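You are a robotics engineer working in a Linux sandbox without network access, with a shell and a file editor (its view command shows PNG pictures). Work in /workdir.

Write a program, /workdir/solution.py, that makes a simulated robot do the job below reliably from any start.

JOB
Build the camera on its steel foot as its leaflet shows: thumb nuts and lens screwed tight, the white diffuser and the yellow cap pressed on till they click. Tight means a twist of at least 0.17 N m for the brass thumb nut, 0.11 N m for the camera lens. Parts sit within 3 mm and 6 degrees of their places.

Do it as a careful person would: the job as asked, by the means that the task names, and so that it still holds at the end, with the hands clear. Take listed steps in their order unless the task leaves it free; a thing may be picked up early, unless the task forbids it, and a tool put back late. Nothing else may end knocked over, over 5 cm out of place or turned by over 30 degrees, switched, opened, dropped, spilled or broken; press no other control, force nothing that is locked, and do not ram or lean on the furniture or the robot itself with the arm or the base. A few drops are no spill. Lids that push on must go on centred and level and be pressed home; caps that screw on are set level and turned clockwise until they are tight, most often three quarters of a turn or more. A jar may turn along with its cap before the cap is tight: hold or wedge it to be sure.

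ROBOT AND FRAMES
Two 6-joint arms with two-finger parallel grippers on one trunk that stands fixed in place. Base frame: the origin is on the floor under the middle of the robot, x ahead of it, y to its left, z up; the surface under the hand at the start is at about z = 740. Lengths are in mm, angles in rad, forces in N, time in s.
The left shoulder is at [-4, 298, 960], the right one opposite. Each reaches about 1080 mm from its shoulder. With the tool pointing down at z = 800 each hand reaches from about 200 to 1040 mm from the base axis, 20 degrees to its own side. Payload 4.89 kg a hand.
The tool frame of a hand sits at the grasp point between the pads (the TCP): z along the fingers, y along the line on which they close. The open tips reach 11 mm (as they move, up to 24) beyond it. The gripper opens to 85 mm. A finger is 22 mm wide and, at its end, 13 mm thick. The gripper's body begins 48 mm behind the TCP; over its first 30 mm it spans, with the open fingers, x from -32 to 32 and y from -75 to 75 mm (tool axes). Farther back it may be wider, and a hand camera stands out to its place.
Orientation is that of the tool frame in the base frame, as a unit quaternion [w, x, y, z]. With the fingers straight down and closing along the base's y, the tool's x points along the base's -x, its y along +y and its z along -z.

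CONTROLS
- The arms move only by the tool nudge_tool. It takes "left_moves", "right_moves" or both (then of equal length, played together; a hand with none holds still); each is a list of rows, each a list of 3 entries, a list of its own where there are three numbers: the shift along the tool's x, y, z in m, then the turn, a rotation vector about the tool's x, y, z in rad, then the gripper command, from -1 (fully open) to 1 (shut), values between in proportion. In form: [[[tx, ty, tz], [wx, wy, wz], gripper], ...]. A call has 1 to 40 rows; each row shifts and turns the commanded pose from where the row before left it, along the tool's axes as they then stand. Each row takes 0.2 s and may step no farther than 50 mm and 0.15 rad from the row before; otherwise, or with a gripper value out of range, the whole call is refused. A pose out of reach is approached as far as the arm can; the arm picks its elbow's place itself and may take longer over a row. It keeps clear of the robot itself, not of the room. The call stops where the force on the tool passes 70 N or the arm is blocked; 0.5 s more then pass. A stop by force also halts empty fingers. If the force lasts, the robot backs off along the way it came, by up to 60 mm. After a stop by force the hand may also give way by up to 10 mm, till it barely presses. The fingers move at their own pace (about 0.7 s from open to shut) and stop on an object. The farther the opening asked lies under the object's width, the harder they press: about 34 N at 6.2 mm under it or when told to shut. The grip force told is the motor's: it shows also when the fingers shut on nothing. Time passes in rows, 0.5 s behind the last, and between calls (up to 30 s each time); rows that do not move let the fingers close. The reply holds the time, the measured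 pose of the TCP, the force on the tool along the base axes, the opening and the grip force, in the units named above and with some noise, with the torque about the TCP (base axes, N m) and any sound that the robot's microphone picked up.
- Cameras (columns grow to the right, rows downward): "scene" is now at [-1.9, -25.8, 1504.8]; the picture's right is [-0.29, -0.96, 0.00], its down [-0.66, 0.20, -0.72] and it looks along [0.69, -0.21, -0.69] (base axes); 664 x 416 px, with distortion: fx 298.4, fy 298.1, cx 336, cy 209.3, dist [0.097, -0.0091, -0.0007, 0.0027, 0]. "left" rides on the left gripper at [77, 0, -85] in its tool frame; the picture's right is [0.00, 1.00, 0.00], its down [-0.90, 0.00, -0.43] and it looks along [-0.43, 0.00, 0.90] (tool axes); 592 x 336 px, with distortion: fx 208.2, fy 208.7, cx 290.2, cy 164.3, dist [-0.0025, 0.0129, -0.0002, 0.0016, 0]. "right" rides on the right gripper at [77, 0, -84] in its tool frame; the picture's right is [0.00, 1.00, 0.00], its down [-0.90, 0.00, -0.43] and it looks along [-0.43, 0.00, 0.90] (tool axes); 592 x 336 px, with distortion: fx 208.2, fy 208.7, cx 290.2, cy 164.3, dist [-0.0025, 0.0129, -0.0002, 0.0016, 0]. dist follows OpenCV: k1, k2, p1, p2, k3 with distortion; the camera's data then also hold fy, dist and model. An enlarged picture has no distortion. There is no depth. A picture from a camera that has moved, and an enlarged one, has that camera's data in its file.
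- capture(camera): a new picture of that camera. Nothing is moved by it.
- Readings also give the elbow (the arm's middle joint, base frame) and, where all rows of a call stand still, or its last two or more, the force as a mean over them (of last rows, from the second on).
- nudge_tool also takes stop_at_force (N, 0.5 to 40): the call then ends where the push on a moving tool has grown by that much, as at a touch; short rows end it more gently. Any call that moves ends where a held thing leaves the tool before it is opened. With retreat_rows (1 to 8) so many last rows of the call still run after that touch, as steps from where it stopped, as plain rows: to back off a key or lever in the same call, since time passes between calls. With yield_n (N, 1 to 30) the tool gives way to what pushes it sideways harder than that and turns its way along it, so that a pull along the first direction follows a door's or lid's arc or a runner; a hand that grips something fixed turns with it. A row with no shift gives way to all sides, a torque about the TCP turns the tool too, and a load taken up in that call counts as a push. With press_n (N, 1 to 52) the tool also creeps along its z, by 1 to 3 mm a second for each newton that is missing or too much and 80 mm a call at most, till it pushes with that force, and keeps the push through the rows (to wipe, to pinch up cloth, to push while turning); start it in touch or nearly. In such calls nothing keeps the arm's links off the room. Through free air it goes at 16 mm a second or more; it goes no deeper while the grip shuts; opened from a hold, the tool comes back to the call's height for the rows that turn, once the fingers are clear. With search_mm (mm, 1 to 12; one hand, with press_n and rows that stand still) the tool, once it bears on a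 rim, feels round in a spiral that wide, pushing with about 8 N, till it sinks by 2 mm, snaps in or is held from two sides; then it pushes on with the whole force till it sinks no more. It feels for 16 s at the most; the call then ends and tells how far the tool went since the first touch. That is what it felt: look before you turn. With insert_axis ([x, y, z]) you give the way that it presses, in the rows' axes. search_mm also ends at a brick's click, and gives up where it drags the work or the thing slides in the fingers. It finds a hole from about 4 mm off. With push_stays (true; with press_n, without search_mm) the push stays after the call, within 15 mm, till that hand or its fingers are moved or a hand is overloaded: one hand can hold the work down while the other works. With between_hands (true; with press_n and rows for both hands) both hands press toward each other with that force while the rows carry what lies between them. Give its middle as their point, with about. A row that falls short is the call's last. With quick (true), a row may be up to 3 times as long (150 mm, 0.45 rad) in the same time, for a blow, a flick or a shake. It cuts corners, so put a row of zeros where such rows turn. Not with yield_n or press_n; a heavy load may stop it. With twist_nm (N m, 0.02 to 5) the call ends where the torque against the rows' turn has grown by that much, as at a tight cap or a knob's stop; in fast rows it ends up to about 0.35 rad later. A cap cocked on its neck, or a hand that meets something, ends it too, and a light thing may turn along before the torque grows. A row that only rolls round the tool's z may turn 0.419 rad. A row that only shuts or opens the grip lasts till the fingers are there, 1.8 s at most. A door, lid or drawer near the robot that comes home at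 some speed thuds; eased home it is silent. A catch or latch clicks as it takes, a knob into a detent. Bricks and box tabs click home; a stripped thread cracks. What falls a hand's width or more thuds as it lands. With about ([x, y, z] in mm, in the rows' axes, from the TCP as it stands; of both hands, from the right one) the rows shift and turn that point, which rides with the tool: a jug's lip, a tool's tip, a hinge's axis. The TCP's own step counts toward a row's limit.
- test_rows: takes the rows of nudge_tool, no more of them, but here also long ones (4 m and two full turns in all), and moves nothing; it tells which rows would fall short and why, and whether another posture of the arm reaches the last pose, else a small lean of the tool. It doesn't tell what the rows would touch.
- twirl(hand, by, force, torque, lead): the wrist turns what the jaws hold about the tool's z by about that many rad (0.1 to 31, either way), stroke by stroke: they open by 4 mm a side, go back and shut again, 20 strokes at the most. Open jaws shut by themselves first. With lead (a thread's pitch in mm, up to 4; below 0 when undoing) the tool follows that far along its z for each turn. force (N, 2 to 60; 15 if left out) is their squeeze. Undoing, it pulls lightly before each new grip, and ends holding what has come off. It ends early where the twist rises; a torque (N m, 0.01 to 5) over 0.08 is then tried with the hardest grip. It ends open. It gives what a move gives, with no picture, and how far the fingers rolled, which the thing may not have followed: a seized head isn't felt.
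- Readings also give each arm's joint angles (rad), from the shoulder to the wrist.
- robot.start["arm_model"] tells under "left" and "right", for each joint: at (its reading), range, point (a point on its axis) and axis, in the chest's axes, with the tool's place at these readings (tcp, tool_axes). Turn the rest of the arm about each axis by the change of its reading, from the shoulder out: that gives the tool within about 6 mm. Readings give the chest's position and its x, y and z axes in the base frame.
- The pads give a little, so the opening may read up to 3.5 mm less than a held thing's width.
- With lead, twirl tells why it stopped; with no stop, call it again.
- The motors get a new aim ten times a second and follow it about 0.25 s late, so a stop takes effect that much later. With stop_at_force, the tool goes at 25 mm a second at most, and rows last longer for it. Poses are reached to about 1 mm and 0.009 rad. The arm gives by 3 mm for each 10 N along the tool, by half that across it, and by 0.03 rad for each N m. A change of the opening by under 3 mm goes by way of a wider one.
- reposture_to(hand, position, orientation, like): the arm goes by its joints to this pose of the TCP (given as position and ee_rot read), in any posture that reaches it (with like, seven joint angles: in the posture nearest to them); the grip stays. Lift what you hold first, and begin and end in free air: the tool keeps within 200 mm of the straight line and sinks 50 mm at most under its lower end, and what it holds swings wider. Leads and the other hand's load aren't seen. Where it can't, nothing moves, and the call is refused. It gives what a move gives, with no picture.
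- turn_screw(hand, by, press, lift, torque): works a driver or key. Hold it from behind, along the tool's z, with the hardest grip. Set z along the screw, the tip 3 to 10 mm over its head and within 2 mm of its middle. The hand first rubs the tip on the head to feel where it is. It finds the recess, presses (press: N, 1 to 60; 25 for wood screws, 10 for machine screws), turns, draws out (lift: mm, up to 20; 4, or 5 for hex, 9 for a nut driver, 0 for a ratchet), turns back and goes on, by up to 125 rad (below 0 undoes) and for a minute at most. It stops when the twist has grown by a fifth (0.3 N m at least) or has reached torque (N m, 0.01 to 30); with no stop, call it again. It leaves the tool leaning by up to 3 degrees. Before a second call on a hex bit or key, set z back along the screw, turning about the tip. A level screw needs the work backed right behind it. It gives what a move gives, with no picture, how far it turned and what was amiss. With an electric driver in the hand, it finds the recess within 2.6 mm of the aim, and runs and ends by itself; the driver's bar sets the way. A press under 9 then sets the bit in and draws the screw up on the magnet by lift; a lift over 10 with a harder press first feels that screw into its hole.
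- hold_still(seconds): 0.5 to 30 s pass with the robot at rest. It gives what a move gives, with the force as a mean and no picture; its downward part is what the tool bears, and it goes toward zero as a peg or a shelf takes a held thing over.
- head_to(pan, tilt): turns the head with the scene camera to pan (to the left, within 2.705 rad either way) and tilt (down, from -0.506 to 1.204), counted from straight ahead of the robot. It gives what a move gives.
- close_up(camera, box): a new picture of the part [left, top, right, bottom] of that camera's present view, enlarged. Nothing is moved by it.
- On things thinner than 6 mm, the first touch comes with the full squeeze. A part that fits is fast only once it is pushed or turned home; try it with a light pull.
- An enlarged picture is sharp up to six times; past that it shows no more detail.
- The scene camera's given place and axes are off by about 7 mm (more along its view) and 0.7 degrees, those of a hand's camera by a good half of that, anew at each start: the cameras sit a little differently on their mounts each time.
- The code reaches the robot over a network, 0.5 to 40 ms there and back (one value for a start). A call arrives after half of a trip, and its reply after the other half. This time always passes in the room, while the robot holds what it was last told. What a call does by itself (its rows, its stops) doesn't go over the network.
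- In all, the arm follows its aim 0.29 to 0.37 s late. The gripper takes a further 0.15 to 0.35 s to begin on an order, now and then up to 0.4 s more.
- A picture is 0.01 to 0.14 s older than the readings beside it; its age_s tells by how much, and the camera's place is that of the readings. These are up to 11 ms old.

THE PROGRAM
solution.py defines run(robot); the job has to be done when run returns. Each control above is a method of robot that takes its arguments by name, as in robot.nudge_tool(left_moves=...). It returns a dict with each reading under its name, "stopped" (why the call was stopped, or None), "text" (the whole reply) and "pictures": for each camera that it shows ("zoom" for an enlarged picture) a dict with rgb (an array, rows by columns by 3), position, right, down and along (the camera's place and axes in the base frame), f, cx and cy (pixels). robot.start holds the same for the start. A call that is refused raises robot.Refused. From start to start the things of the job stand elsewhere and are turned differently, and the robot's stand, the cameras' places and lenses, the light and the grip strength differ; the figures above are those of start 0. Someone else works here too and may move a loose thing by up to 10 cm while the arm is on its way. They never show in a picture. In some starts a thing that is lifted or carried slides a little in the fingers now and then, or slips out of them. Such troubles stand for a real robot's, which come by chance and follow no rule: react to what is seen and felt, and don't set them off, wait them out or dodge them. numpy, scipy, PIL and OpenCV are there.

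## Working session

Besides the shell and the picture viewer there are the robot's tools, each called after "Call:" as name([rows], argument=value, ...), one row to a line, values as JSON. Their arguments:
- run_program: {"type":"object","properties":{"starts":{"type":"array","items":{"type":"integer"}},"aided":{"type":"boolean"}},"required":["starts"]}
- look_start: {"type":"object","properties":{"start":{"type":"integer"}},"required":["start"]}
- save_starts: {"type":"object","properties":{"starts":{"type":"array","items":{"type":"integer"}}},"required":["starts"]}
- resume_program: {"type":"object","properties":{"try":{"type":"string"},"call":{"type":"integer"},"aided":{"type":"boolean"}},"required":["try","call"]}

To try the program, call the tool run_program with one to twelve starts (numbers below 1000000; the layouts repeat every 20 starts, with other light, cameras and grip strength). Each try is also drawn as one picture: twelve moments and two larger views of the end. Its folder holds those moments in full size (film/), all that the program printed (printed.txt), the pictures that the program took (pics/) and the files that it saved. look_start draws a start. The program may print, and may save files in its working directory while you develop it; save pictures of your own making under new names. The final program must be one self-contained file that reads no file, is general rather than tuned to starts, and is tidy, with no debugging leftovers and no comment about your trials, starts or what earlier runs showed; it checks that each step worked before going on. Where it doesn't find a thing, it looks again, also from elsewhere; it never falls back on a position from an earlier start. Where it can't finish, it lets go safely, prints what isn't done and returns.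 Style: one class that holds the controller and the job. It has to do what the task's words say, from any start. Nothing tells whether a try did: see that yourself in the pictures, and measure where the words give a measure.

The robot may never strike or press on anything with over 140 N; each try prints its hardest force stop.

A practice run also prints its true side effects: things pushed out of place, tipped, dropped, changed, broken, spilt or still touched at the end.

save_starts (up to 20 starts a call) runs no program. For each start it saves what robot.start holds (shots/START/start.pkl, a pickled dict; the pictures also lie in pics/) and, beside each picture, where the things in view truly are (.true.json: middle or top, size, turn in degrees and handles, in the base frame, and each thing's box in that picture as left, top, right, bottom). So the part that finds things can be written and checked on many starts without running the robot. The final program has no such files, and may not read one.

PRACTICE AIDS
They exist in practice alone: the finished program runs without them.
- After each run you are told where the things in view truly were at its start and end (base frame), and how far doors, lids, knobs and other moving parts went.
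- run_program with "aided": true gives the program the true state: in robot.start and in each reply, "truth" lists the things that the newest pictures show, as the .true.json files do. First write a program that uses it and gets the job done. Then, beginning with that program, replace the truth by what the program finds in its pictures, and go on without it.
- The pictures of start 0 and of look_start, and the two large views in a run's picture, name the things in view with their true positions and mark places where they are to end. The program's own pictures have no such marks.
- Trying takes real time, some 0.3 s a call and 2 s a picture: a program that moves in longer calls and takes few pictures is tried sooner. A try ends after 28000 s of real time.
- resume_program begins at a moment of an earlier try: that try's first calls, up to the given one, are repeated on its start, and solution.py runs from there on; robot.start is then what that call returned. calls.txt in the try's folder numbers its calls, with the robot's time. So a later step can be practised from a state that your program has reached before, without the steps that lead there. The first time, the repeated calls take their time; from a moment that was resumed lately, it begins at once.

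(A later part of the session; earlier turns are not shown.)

```bash
cd /workdir; ls; wc -l src/*.py; cat mk.sh; ls tries 2>/dev/null | tail -20; cd tmp; cat sm.sh
```

```text
dev
mk.sh
pics
runs
shots
solution.py
src
src_v1
src_v2
start0
tmp
   893 src/a_model.py
   413 src/b_control.py
   654 src/c_job.py
     4 src/d_run.py
  1964 total
#!/bin/bash
cd /workdir; cat src/a_model.py src/b_control.py $( [ -f src/c_job.py ] && echo src/c_job.py ) > tmp/core.py
cat tmp/core.py dev/hook.py > tmp/devcore.py
if [ "$1" = final ]; then cat tmp/core.py src/d_run.py > solution.py; else cat tmp/devcore.py $1 > solution.py; fi
python3 -c "import ast;ast.parse(open('/workdir/solution.py').read())"
#!/bin/bash
# summary of notable trace lines of a run
for d in /workdir/runs/$1*; do echo "--- $(basename $d) $(tail -1 $d/printed.txt | cut -c1-150)"; awk '/^== /{st=$NF} /SLIP|   free|search|sank|feed.*False|put.*False|inspect.*False|press_home|draw_foot|make_room|lift_off|grip.*False|check_load.*False|measure\(.*False|pop|crack|Error|70 N|blocked/{print st": "$0}' $d/trace.txt | cut -c1-${2:-150} | head -${3:-14}; done
```

```bash
cd /workdir; cat src/c_job.py | head -520
```

```text
    # ------------------------------------------------------------ keeping track of loose parts

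    def loose(self, part):
        return [item for item in self.of_kind(part)
                if not item.placed and not (self.load and item is self.load.item)]

    def notice(self, view):
        """Enters the standing parts that a view shows in new places."""
        shown, stack = [], [(item.part.solids, item.pose, 2.0) for item in self.stacked()]
        for part in KINDS[1:]:
            for score, pose in search_part(view, part, self.bay) if self.loose(part) else []:
                middle = apply(pose, part.middle)
                others = [item for item in self.loose(part) if not among(item, shown)]
                if not others or hidden(middle[None], view.pose[:3, 3], stack)[0]:
                    continue
                item = min(others, key=lambda item: np.linalg.norm(middle_of(item) - middle))
                if np.linalg.norm(middle_of(item) - middle) < (5 if on_its_base(item) else 25):
                    shown += [item] * (score > 0.3)
                elif score > 0.42 and self.is_free(part, pose, item):
                    item.pose, item.moved = pose, True
                    shown.append(item)

    def search_views(self, point):
        """Wide pictures, first round a point and then all over the bay."""
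        for turn in (0.0, 1.6):
            if self.look_from(point, 290, stance_of(self.aim)[3] + turn):
                yield self.picture(point + hull_points([tube(150, 0, 0)]), 0)
        yield from chain(self.scan(0.6), self.scan(-1.0))

    def locate(self, item):
        """Looks for a part that has been moved or has fallen, first where it is thought to be."""
        tried = [middle_of(item)]
        if self.examine(item, tried[0]):
            return
        for view in self.search_views(tried[0]):
            others = [other for other in self.items if other is not item]
            for score, pose in search_fallen(view, item.part, self.bay, others)[:2]:
                middle = apply(pose, item.part.middle)
                if score > 0.2 and all(np.linalg.norm(middle - place) > 10 for place in tried):
                    tried.append(middle)
                    if self.examine(item, middle):
                        return self.notice(view)
        raise RuntimeError(f'the {item.part.name} is lost')

    def examine(self, item, middle):
        """Looks closely at a place for a part, however it may lie; tells whether it is there."""
        part, others = item.part, [other for other in self.items if other is not item]
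        for _ in range(2):
            views = self.views_round(middle + hull_points([tube(part.size + 10, -12, 12)]))
            if len(views) < 2:
                return False
            pose, share = fit_freely(views, part, middle, self.bay, others)
            aimed, middle = middle, apply(pose, part.middle)
            if np.linalg.norm(middle - aimed) < 20 or share < 0.3:
                break
        if share < 0.62 or any(other.part is part and np.linalg.norm(middle_of(other) - middle) < part.radius
                              for other in others):
            return False
        item.pose, item.moved = pose, False
        if on_its_base(item):
            item.pose = on_table(part, upright(pose))
        return True

    def close_view(self, part, pose, margin=8.0):
        return self.picture(apply(pose, hull_points(part.solids)), margin)

    def views_round(self, points):
        """Close pictures from three sides that take in some points."""
        middle, heading = (points.min(0) + points.max(0)) / 2, yaw_of(self.bay)
        turns = sorted((0.3, 2.1, -1.8), key=lambda turn: abs(wrap(heading + turn - stance_of(self.aim)[3])))
        return [self.picture(points, 12) for turn in turns if self.look_from(middle, 175, heading + turn, 0.45)]

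    def measure(self, item, view):
        """Refines a standing part's pose on a close picture; tells whether that shows it."""
        others = self.near_bodies(item)
        pose = snap(view, item.part, item.pose, 3.0, others)
        pose, share = fit_edges([view], item.part, pose, lying_spread(item.part), 1.2, others)
        if share > 0.45:
            item.pose = pose
        return share > 0.45

    # ------------------------------------------------------------ keeping track of the camera

    def stacked(self):
        return [item for item in self.items if item.placed]

    def stack(self):
        """The foot with all that is on it, as one part."""
        solids, marks = [], []
        for item in self.stacked():
            x, _, z = unapply(self.foot.pose, item.pose[:3, 3])
            solids += [Record(**{**vars(s), 'x': s.x + x, 'z0': s.z0 + z, 'z1': s.z1 + z}) for s in item.part.solids]
            marks += [(r, height + z, along + x) for r, height, along in item.part.marks]
        return kind('camera', None, solids, FOOT.width, 0, marks=marks, grips=ENDWAYS)

    def views_of_stack(self):
        return self.views_round(apply(self.foot.pose, hull_points(self.stack().solids)))

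    def measure_stack(self, views, start=None, ignored=0.0):
        """Follows the foot where it has shifted by more than `ignored`; tells whether the views show it."""
        before = self.foot.pose
        pose, share = fit_edges(views, self.stack(), before if start is None else start, lying_spread(FOOT),
                                2.5, self.bodies(self.stacked()))
        studs = np.array([(-STUD, 0, 0), (STUD, 0, 0)])
        if share > 0.45 and np.linalg.norm(apply(pose, studs) - apply(before, studs), axis=1).max() > ignored:
            for item in self.stacked():
                item.pose = pose @ between(before, item.pose)
        return share > 0.45

    def locate_stack(self):
        """Measures the foot from several sides, after a search if it is not where it was."""
        if self.measure_stack(self.views_of_stack()):
            return
        for view in self.search_views(self.foot.pose[:3, 3]):
            self.notice(view)
            for _, pose in search_foot(view, self.bay, self.bodies(self.stacked())):
                if abs(wrap(yaw_of(pose) - yaw_of(self.foot.pose))) > np.pi / 2:
                    pose = pose @ pose_at(turn=[0, 0, np.pi])
                if self.measure_stack([view], pose) and self.measure_stack(self.views_of_stack()):
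                    return
        raise RuntimeError('the steel foot is lost')

    def seat_of(self, step):
        """The pose that a step's part is to have."""
        pose = self.of_kind(step.on)[0].pose @ pose_at([step.x, 0, 0])
        return pose_at([*pose[:2, 3], TABLE + step.seat], [0, 0, yaw_of(self.foot.pose)])

    def top(self):
        """How high the camera stands so far."""
        return max(item.pose[2, 3] + item.part.height for item in self.stacked()) - TABLE

    # ------------------------------------------------------------ picking

    def grasps(self, part, pose, leans):
        """Stances in which the fingers close on a standing part."""
        turns = part.grips or np.linspace(-np.pi, np.pi, 36, endpoint=False)
        headings, leans = (g.ravel() for g in np.meshgrid(yaw_of(pose) + np.array(turns), leans))
        stances = np.c_[np.zeros((len(leans), 3)), headings, leans]
        corner = np.clip(25 * leans, -7, 7)
        touch = np.c_[corner, 0 * corner, np.full(len(leans), tip_depth(part.width))]
        stances[:, :3] = pose[:3, 3] - np.einsum('nij,nj->ni', stance_axes(stances), touch)
        stances[:, 2] += part.tip + (11 - abs(corner)) * abs(np.sin(leans))
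        return stances

    def grasp_like(self, part, pose, stance):
        """The grasp that is nearest to a stance in heading and has its lean."""
        stances = self.grasps(part, pose if part.grips else pose_at(pose[:3, 3], [0, 0, stance[3]]), [stance[4]])
        return stances[abs(wrap(stances[:, 3] - stance[3])).argmin()]

    def room_above(self, stances, opening, height, skip=(), load=None, levels=5):
        """The least clearance on the way straight down to each stance."""
        return np.minimum.reduce([self.clearance(stances + [0, 0, z, 0, 0], opening, skip, load)
                                  for z in np.linspace(0, height, levels)])

    def choose_grasp(self, item, skip=()):
        """The best stance for taking a standing part, and whether it can be fitted in that grasp."""
        part = item.part
        stances = self.grasps(part, item.pose, LEANS)
        room = self.room_above(stances, wide_for(part.width), HOVER - part.tip, [item, *skip])
        direct = stances[:, 4] == 0
        if part.grips:
            direct &= abs(np.sin(stances[:, 3] - yaw_of(item.pose))) < 0.5
        cost = (0.1 * abs(wrap(stances[:, 3] - stance_of(self.aim)[3])) + 4 * abs(stances[:, 4])
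                + 2.0 * ~direct + 0.25 * np.maximum(12 - room, 0)
                + 0.04 * np.maximum(30 - self.arm_balls(stances + [0, 0, HOVER, 0, 0])[2], 0))
        cost[room < 1] = np.inf
        return (stances[cost.argmin()], direct[cost.argmin()]) if cost.min() < np.inf else (None, False)

    def make_room(self, item, possible):
        """Sets aside what keeps the hand from a part; `possible` tells whether it would do without some parts."""
        others = [other for other in self.items if not other.placed and other is not item]
        others.sort(key=lambda other: np.linalg.norm(middle_of(other) - middle_of(item)))
        for skip in [[other] for other in others] + [others[:count] for count in (2, 3, 4)]:
            if len(self.kept_free) < 3 and possible(skip):
                around = [middle_of(other) + hull_points([tube(other.part.size + 30, 0, 0)]) for other in [item] + skip]
                return self.clear_away(skip, np.vstack(around))
        raise RuntimeError(f'the hand has no room at the {item.part.name}')

    def clear_away(self, items, zone):
        """Sets parts aside, out of the zone that some points span."""
        self.kept_free.append(zone)
        for item in items:
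            self.take(item)
            self.set_aside()
        self.kept_free.pop()

    def holds(self):
        return self.load is not None and -4.0 < self.gap - self.load.width < 2.5

    @property
    def held_pose(self):
        return self.tool @ self.load.pose

    @property
    def held_height(self):
        return self.held_pose[2, 3] - TABLE

    def take(self, item):
        """Picks up a loose part; tells whether it can be fitted in that grasp."""
        part, hover = item.part, [0, 0, HOVER - item.part.tip, 0, 0]
        for _ in range(14):
            if item.moved:
                self.locate(item)
            if tilt_of(item.pose) > 0.05:
                self.turn_up(item)
                continue
            stance, direct = self.choose_grasp(item)
            if stance is None:
                self.make_room(item, lambda skip: self.choose_grasp(item, skip)[0] is not None)
                continue
            if not self.travel(stance + hover, wide_for(part.width)):
                self.rise(30)
                continue
            self.notice(self.picture(item.pose[:3, 3] + hull_points([tube(95, 0, 0)]), 0))
            if item.moved or not self.measure(item, self.close_view(part, item.pose)):
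                item.moved = True
                continue
            stance = self.grasp_like(part, item.pose, stance)
            pose = item.pose if part.grips else pose_at(item.pose[:3, 3], [0, 0, stance[3]])
            load = Record(item=item, pose=between(stance_pose(stance), pose), width=part.width, down=DOWN)
            if self.room_above(stance[None], self.opening, hover[2], [item])[0] > 0 and self.grip(load, stance):
                return direct
        raise RuntimeError(f'the {part.name} could not be picked up')

    def grip(self, load, stance):
        """Goes down round a part and shuts the fingers; tells whether they hold it."""
        above, goal = self.aim, stance_pose(stance)
        depth = apply(load.pose, hull_points(load.item.part.solids)) @ goal[2, :3]
        near = pose_at([0, 0, np.clip(depth.max() + 34, 8, above[2, 3] - goal[2, 3])]) @ goal
        if not self.move(near, 12, stop_at_force=8) and not self.move(goal, 3, stop_at_force=5):
            self.settle(goal, 0.6, 3)
            self.set_fingers(0)
            self.load = load
            load.pose[[0, 2], 3] += between(self.tool, goal)[[0, 2], 3]
            if self.holds():
                return True
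            self.load = None
            self.set_fingers(wide_for(load.width))
        self.move(above, 12)
        load.item.moved = True
        return False

    def carry(self, stance):
        """Takes the load to a stance; tells whether it is still in the fingers."""
        for _ in range(3):
            if not self.holds() or self.travel(stance):
                return self.holds()
            self.rise(20)
        raise RuntimeError(f'there is no clear way for the {self.load.item.part.name}')

    def carry_low(self, stance):
        """Takes the load to a stance over the camera, close over the bench for as long as there is room."""
        start = stance_of(self.aim)
        stances = np.linspace(stance, np.r_[start[:2], stance[2:]], 40)
        stances[:, 2] = start[2] - self.held_height + 16
        clear = np.flatnonzero(self.room_above(stances, self.gap, stance[2] - stances[0, 2], load=self.load) > 8)
        if self.held_height < 10 and len(clear) and clear[0] < 35:
            self.carry(stances[clear[0]])
        return self.carry(stance)

    def let_go(self, height):
        """Opens the fingers a little and draws them up, till the TCP is `height` over the table."""
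        load = self.load
        load.item.pose, self.load = self.held_pose, None
        self.set_fingers(load.width + 9)
        self.rise(TABLE + height - self.aim[2, 3], 10)

    def free_map(self, but):
        """For each mm of the bay, from its corner on, how far the nearest thing or border is."""
        corner = [BAY_U[0], BAY_V[0]]
        free = np.zeros((int(np.ptp(BAY_V)), int(np.ptp(BAY_U))), np.uint8)
        free[20:-40, 35:-25] = 1
        for points in self.kept_free + [apply(item.pose, hull_points(item.part.solids))
                                        for item in self.items if item is not but]:
            paint(free, unapply(self.bay, points)[:, :2] - corner, 0)
        distances = cv2.distanceTransform(free, cv2.DIST_L2, 5)
        return lambda points: sample(distances, unapply(self.bay, points)[..., :2] - corner)

    def free_spot(self, load):
        """A stance that lays a load on the table where the hand can well take it again, or None."""
        part = load.item.part
        down, middle = load.pose[:3, :3] @ load.down, apply(load.pose, part.middle)
        spots = level_grid(self.bay, np.arange(45.0, 380, 20), np.arange(-35.0, 420, 20), 0).reshape(-1, 3)
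        headings = np.linspace(-np.pi, np.pi, 12, endpoint=False)
        stances = np.array([[*spot, heading, np.arctan2(down[0], down[2])] for spot in spots for heading in headings])
        skin = apply(load.pose, skin_of(part)) - middle
        outlines = stances[:, None, :3] + np.vstack([skin, skin[::2] / 2]) @ stance_axes(stances).swapaxes(1, 2)
        free = self.free_map(load.item)(outlines).min(1)
        stances, free = stances[free > 7], free[free > 7]
        crosswise = np.pi / 2 * (abs(load.pose[1, 2 if abs(load.down[1]) > 0.7 else 1]) < 0.7)
        if load.down is DOWN:
            height, leans = part.tip + tip_depth(part.width), [0]
        else:
            height, leans = max((skin @ down).max(), 10) + 12, [-0.9, 0.7]
        again = [stances * [1, 1, 1, 1, 0] + [0, 0, height, crosswise, lean] for lean in leans]
        far = np.linalg.norm(stances[:, :2] - middle_of(load.item)[:2], axis=1)
        stances[:, :3] -= stance_axes(stances) @ middle
        stances[:, 2] = TABLE + ((skin + middle) @ down).max()
        room, later = (np.minimum.reduce([self.room_above(some, wide_for(load.width), 60, [load.item], levels=2)
                                          for some in group]) for group in ([stances], again))
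        cost = (0.02 * far + 0.6 * abs(wrap(stances[:, 3] - stance_of(self.aim)[3]))
                - np.minimum.reduce([room + 6, later, 2 * free]).clip(max=24))
        cost[room < 3] = np.inf
        return stances[cost.argmin()] if np.isfinite(cost).any() else None

    def set_aside(self):
        """Lays the load on a free spot, or looks for it if it has slipped out."""
        load, item = self.load, self.load.item
        item.pose = self.held_pose
        stance = self.free_spot(load) if self.holds() else stance_of(self.aim)
        if stance is None:
            raise RuntimeError(f'there is no free spot for the {item.part.name}')
        if self.carry(stance + [0, 0, 14, 0, 0]):
            self.lower(26, 1.0, 3)
        if self.holds():
            item.moved = load.down is not DOWN or abs(self.held_height) > 2.5
            self.let_go(max(HOVER + 25, self.aim[2, 3] - TABLE + 60))
            if load.down is DOWN:
                item.pose = on_table(item.part, upright(item.pose))
        else:
            print(f'The {item.part.name} slipped out of the fingers.')
            item.pose, item.moved, self.load = on_table(item.part, self.held_pose), True, None
            self.rise(max(TABLE + HOVER + 25 - self.aim[2, 3], 20))
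        if item.moved:
            self.locate(item)

    # ------------------------------------------------------------ standing up what has fallen

    def turnings(self, item):
        """Ways of gripping a fallen part so that it can be laid down on another side, as (cost, load, stance)."""
        part, ways = item.part, []
        slopes = (1.05, 1.27) if part in (PROCESSOR, SENSOR) else (np.pi / 2,)
        downs = [DOWN] + [np.array([side * np.sin(slope), 0, -np.cos(slope)]) for slope in slopes for side in (-1, 1)]
        ways_up = [item.pose] + [flipped(part, item.pose)] * part.reversible
        for axis, width, patch in flanks_of(part):
            for pose in [pose for way_up in ways_up for pose in level_poses(part, way_up, axis)]:
                lying = -np.round(pose[2, :3] / abs(pose[2, :3]).max() * 0.51)
                across = np.arctan2(-pose[0, axis], pose[1, axis])
                for heading, lean, down in product((across, across + np.pi), np.arange(-1.2, 0.9, 0.15),
                                                   [*downs, lying]):
                    tool = stance_pose(np.r_[apply(pose, part.middle), heading, lean])
                    inside = between(tool, pose)
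                    later = inside[:3, :3] @ down
                    swing = np.arctan2(later[0], later[2])
                    if abs(later[1]) < 0.1 and -1.21 < swing < 1.2:
                        hull = apply(inside, hull_points(part.solids))
                        tip, cover = best_tip(apply(inside, patch), hull,
                                              [(-tool[2, :3], tool[2, 3] - TABLE), (later, (hull @ later).max())])
                        if cover > 3.5:
                            tool = tool @ pose_at(tip - [0, 0, tip_depth(width)])
                            cost = (8 * (down[2] + abs(down[1])) + 3 / cover + (lean + 0.1) ** 2 + (swing + 0.1) ** 2
                                    + 0.1 * abs(wrap(heading - stance_of(self.aim)[3])))
                            ways.append((cost, Record(item=item, pose=between(tool, pose), width=width, down=down),
                                         stance_of(tool)))
        return ways

    def with_room(self, ways, skip):
        """Those ways of gripping for which the hand has room, the best first."""
        found = []
        for width in {load.width for _, load, _ in ways}:
            some = [way for way in ways if way[1].width == width]
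            rooms = self.room_above(np.array([way[2] for way in some]), wide_for(width), HOVER, skip, levels=4)
            found += [(min(0.1 * room, 1.2) - cost, load, stance)
                      for room, (cost, load, stance) in zip(rooms, some) if room > 1]
        return ranked(found)

    def turn_up(self, item):
        """Takes a fallen part with a leaning hand and lays it down upright, or nearer to that, or in a better place."""
        ways = self.turnings(item)
        free, refused = self.with_room(ways, [item]), []
        for _, load, stance in free:
            if sum(load.down is down for down in refused) < 6:
                if self.free_spot(load) is not None \
                        and self.travel(stance + [0, 0, HOVER, 0, 0], wide_for(load.width)):
                    return self.grip(load, stance) and self.set_aside()
                refused.append(load.down)
        self.make_room(item, lambda skip: len(self.with_room(ways, [item, *skip])) > len(free))

    # ------------------------------------------------------------ making room for the work

    def working_room(self, pose):
        """The least room that the upright hand has over the foot, were that at a pose."""
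        places = apply(pose, np.array([(-STUD, 0, 65.0), (0, 0, 45.0), (STUD, 0, 65.0)]))
        stances = np.array([[*place, heading, 0] for place in places
                            for heading in np.linspace(-np.pi, np.pi, 12, endpoint=False)])
        return np.sort(self.clearance(stances, 33, self.items).reshape(3, -1))[:, 2].min()

    def choose_lane(self):
        """How to slide the foot to where the arm has room: the shift, the lane it sweeps, and what is in that."""
        start, lanes = self.foot.pose[:3, 3], []
        spots = level_grid(self.bay, np.arange(80.0, 320, 10), np.arange(60.0, 400, 10), 0).reshape(-1, 3)
        for spot in sorted(spots, key=lambda spot: np.linalg.norm(spot - start)):
            way = spot - start
            poses = [pose_at(way) @ self.foot.pose, pose_at(spot, [0, 0, np.arctan2(way[1], way[0])])]
            if len(lanes) < 40 and min(self.working_room(pose) for pose in poses) > 10:
                lane = np.vstack([apply(pose, hull_points([box(150, 110, 0, 0)])) for pose in [self.foot.pose, *poses]])
                outline = cv2.convexHull(lane[:, :2].astype(np.float32))
                blocking = [item for item in self.items if not item.placed
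                            and any(cv2.pointPolygonTest(outline, tuple(point[:2]), False) > 0
                                    for point in apply(item.pose, skin_of(item.part)))]
                lanes.append((way, lane, blocking))
        if not lanes:
            raise RuntimeError('the arm has no room to work on the bench')
        return min(lanes, key=lambda lane: np.linalg.norm(lane[0]) + 30 * len(lane[2]))

    def draw_foot(self):
        """Slides the foot by a stud to where the arm has room over it, clearing its way first."""
        way, lane, blocking = self.choose_lane()
        self.clear_away(blocking, lane)
        start = self.foot.pose[:3, 3]
        studs = [self.foot.pose @ pose_at([x, 0, 0]) for x in (-STUD, STUD)]
        post = Record(part=POST, pose=max(studs, key=lambda pose: pose[:3, 3] @ way))
        stance, _ = self.choose_grasp(post)
        if stance is None:
            return self.make_room(post, lambda skip: self.choose_grasp(post, skip)[0] is not None)
        load = Record(item=post, pose=between(stance_pose(stance), post.pose), width=POST.width)
        if self.travel(stance + [0, 0, HOVER - POST.tip, 0, 0], wide_for(POST.width)) and self.grip(load, stance):
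            self.move(pose_at(way) @ self.aim, 4, stop_at_force=25)
            self.ease()
            self.let_go(HOVER + 40)
            ahead = post.pose[:3, 3] - start - 0.7 * way
            self.foot.pose = pose_at([*post.pose[:2, 3], TABLE], [0, 0, np.arctan2(ahead[1], ahead[0])]) \
                @ pose_at([-STUD, 0, 0])
        self.locate_stack()

    def make_working_room(self):
        for _ in range(6):
            if self.working_room(self.foot.pose) > 4:
                return
            self.draw_foot()
        raise RuntimeError('the steel foot lies where the arm has no room')

    # ------------------------------------------------------------ building

    def holding_stances(self, pose, turns):
        """Stances that put the load at a pose, turned about its axis by each of `turns`."""
        return np.array([stance_of(pose @ pose_at(turn=[0, 0, turn]) @ np.linalg.inv(self.load.pose))
                         for turn in turns])

    def choose_turn(self, step):
        """How to turn the load on its seat so that the hand has most room."""
        part = step.part
        turns = np.array(ENDWAYS) if part.grips else np.linspace(-np.pi, np.pi, 36, endpoint=False)
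        stances = self.holding_stances(self.seat_of(step), turns)
        height = self.top() + 15 - step.seat
        far = self.room_above(stances, part.width + 9, height, self.stacked())
        near = self.room_above(stances, part.width + 9, height)
        cost = (0.3 * abs(wrap(stances[:, 3] - stance_of(self.aim)[3]))
                - np.minimum(near, 8) - 0.3 * np.minimum(far, 25))
        return turns[cost.argmin()]

    def check_load(self):
        """Measures how the load sits in the fingers, where it may have slid; tells whether it shows."""
        part, others = self.load.item.part, self.bodies([self.load.item])
        view = self.close_view(part, self.held_pose, 16)
        start = view.tool @ self.load.pose

        def fit(starts, spread):
            return best_of(fit_edges([view], part, pose, np.array(spread), 1.3, others, view.tool)[::-1]
                           for pose in starts)

        share, pose = fit([pose_at(sink * DOWN) @ start for sink in (0, 3, 6, 9, 12)], [0, 1, 5, 0, 0, 0])
        if abs(start[2, 3] - pose[2, 3]) < 1.6:
            share, pose = fit([start], [1, 1, 0, 0, 0, 0])
        if share < 0.65:
            tries = [view.tool @ pose_at([0, 0, sink], [0, turn, 0]) @ self.load.pose
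                     for sink in (0, 2.5, 5, 8) for turn in (-0.2, 0, 0.2)]
            turned = fit([snap(view, part, pose, 4, others) for pose in tries], [2, 0.3, 2, 0, 0.1, 0])
            share, pose = turned if turned[0] > share + 0.12 else (share, pose)
        if share > 0.5:
            self.load.pose = between(view.tool, pose)
        return share > 0.5

    def stays_over(self, height):
        """Whether the load is held up over a height, once a look has told that it has not just slid."""
        if self.holds() and self.held_height > height:
            self.ease()
            self.check_load()
        return self.holds() and self.held_height > height

    def feed(self, step):
        """Lowers the load from just over the part that takes it; tells whether it gets to its rest."""
        if self.lower(8.5, 0.7) and self.stays_over(step.entry - 1.7):
            self.send([self.aim] * 3, press_n=9, search_mm=3.5, insert_axis=(-self.aim[2, :3]).tolist())
            self.ease()
        for force in (6, 8, 11, 14):
            left = self.held_height - step.rest
            if not self.holds() or self.held_height > step.entry - 1.7:
                break
            if left < 8 or not self.lower(left - 4, 3, force):
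                self.lower(self.held_height - step.rest + 9, 0.7, force)
            if not self.stays_over(step.rest + 1.3):
                return self.holds()
        return False

    def put(self, step):
        """Carries the load over its seat and lowers it till it rests; tells whether it does."""
        for _ in range(3):
            turn = self.choose_turn(step)
            stance = self.holding_stances(self.seat_of(step), [turn])[0]
            if not (self.carry_low(stance + [0, 0, self.top() + 14 - step.seat, 0, 0]) and self.check_load()):
                return False
            if not self.measure_stack([self.close_view(self.stack(), self.foot.pose, 0)], ignored=1.0):
                self.locate_stack()
                continue
            goal = self.seat_of(step) @ pose_at([0, 0, -step.seat], [0, 0, turn]) @ np.linalg.inv(self.load.pose)
            if self.top() - step.entry > 5:
                self.settle(pose_at([0, 0, self.top() + 3]) @ goal, 1.0, 2)
                self.lower(self.held_height - step.entry - 3, 3)
            if self.held_height < step.entry + 20 and self.holds():
                self.settle(pose_at([0, 0, step.entry + 2.5]) @ goal)
                if self.feed(step):
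                    return True
            if not self.holds():
                return False
            self.lift_off()
        return False

    def lift_off(self):
```

```bash
cd /workdir; sed -n 520,660p src/c_job.py; cat src/d_run.py
```

```text
    def lift_off(self):
        """Draws the load straight up off the camera, without pulling hard."""
        for _ in range(4):
            self.ease()
            if not self.rise(self.top() + 8 - self.held_height, 2, stop_at_force=7) or not self.holds():
                return
        raise RuntimeError(f'the {self.load.item.part.name} is stuck')

    def twist_holds(self, torque):
        """Shuts the fingers and turns on in small steps; tells whether the twist gets to `torque`."""
        self.set_fingers(0)
        twists = [0.0]
        while len(twists) < 15 and min(twists[-2:]) < torque:
            self.send([self.aim @ pose_at(turn=[0, 0, 0.02])])
            twists.append(self.reading[self.hand + '_wrist_torque'][2])
        return min(twists[-2:]) >= torque

    def centre_on(self, step, height):
        """Puts the open fingers upright round a step's part."""
        pose = pose_at([0, 0, height - step.seat]) @ self.seat_of(step)
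        self.settle(stance_pose(self.grasp_like(step.part, pose, np.r_[stance_of(self.aim)[:4], 0])), 0.5, 3)
        self.load.pose = between(self.tool, pose)

    def screw(self, step):
        """Turns the part in the fingers down its thread; tells whether it got tight."""
        height = step.rest
        self.set_fingers(step.part.width + 9)
        self.centre_on(step, height)
        for _ in range(6):
            self.reading = self.robot.twirl(hand=self.hand, by=14.0, force=15, torque=step.torque + 0.08, lead=PITCH)
            stopped, self.aim, self.opening = self.reading['stopped'], self.tool, self.gap
            height = max(height - self.reading['fingers rolled'] * PITCH / (2 * np.pi), step.seat)
            self.centre_on(step, height)
            if stopped and self.twist_holds(step.torque + 0.07):
                return True
        return False

    def clicked(self):
        return self.sounds[-1:] in (['snap'], ['click'])

    def press(self, step):
        """Pushes the part in the fingers on till it clicks, but not so hard that they slide."""
        for force in (10, 13, 16):
            if not self.clicked():
                self.lower(9, 0.5, force)

    def press_home(self, item):
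        """Presses a ring or a cap down with the fingertips."""
        top = item.part.solids[0]
        opening = 2 * top.bore + 3 if top.bore else 12
        stance = np.r_[item.pose[:3, 3] + [0, 0, top.z1 + tip_depth(opening) + 5], stance_of(self.aim)[3], 0]
        self.set_fingers(opening)
        self.settle(stance_pose(np.r_[stance[:2], self.aim[2, 3], stance[3:]]), 0.6, 3)
        self.move(stance_pose(stance), 5, stop_at_force=8)
        self.lower(20, 0.7, 24)
        self.rise(TABLE + self.top() + 40 - self.aim[2, 3], 10)

    def inspect(self, item, step):
        """Looks at a part that has been let go; tells whether it sits in its place."""
        part = item.part
        self.measure_stack([self.close_view(self.stack(), self.foot.pose, 0)], ignored=0.5)
        seat, others = self.seat_of(step), self.near_bodies(item)
        pose, share = fit_edges([self.close_view(part, seat, 14)], part, seat, lying_spread(part), 1.5, others)
        if share < 0.5 or np.linalg.norm(pose[:3, 3] - seat[:3, 3]) > 1.5:
            item.pose = seat
            views = self.views_round(apply(seat, hull_points(part.solids)))
            self.measure_stack(views)
            seat, spread = self.seat_of(step), np.array([2, 2, 2, 0.05, 0.05, 0.05 * bool(part.grips)])
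            lifts = np.linspace(0, step.entry - step.seat, 2 + int(step.entry - step.seat) // 4)
            share, pose = best_of(fit_edges(views, part, pose_at([0, 0, lift]) @ seat, spread, 2.5, others)[::-1]
                                  for lift in lifts)
        item.pose = upright(pose)
        return share > 0.45 and np.linalg.norm(pose[:3, 3] - seat[:3, 3]) < 2.2 and tilt_of(pose) < 0.06

    def fasten(self, item, step):
        """Screws or presses on the part that rests in its place, as the step asks, and lets go of it."""
        if step.torque and not self.screw(step):
            raise RuntimeError(f'the {item.part.name} does not get tight')
        if step.click:
            self.press(step)
        self.let_go(max(self.top(), step.seat + item.part.height) + 40)
        for _ in range(2):
            if step.click and not self.clicked():
                self.press_home(item)
        if step.click and not self.clicked():
            raise RuntimeError(f'the {item.part.name} does not click')

    def do(self, step):
        """Carries out a step of the leaflet, trying again where it goes wrong."""
        item = self.loose(step.part)[0]
        for _ in range(12):
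            if len(self.stacked()) == 1:
                self.make_working_room()
            direct = self.take(item)
            if item.pose[2, 3] > TABLE + 5:
                self.lift_off()
            self.sounds = []
            if not (direct and self.put(step)):
                self.set_aside()
                continue
            self.fasten(item, step)
            item.placed = self.inspect(item, step)
            if item.placed:
                return
            if step.torque or step.click:
                break
            item.moved = True
        raise RuntimeError(f'the {item.part.name} does not go into its place')

    def withdraw(self):
        """Sets down what is in the fingers, lets go and takes the hand clear."""
        with suppress(RuntimeError, self.robot.Refused):
            if self.holds() and self.load.item.part is not POST:
                self.set_aside()
        with suppress(self.robot.Refused):
            if self.holds():
                self.lower(self.held_height + 10, 2, 4)
            self.set_fingers(self.gap + 9)
            self.rise(max(TABLE + 220 - self.aim[2, 3], 0), stop_at_force=15)

    def build(self):
        """Does the whole job, and tells what is left where it cannot."""
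        left = list(STEPS)
        try:
            self.find_bay()
            self.survey()
            self.locate_stack()
            while left:
                self.do(left[0])
                left.pop(0)
            print('The camera is built.')
        except (RuntimeError, self.robot.Refused) as trouble:
            print(f'Stopped: {trouble}. Not fitted: {", ".join(step.part.name for step in left)}.')
        finally:
            self.withdraw()


def run(robot):
    CameraBuilder(robot).build()
```

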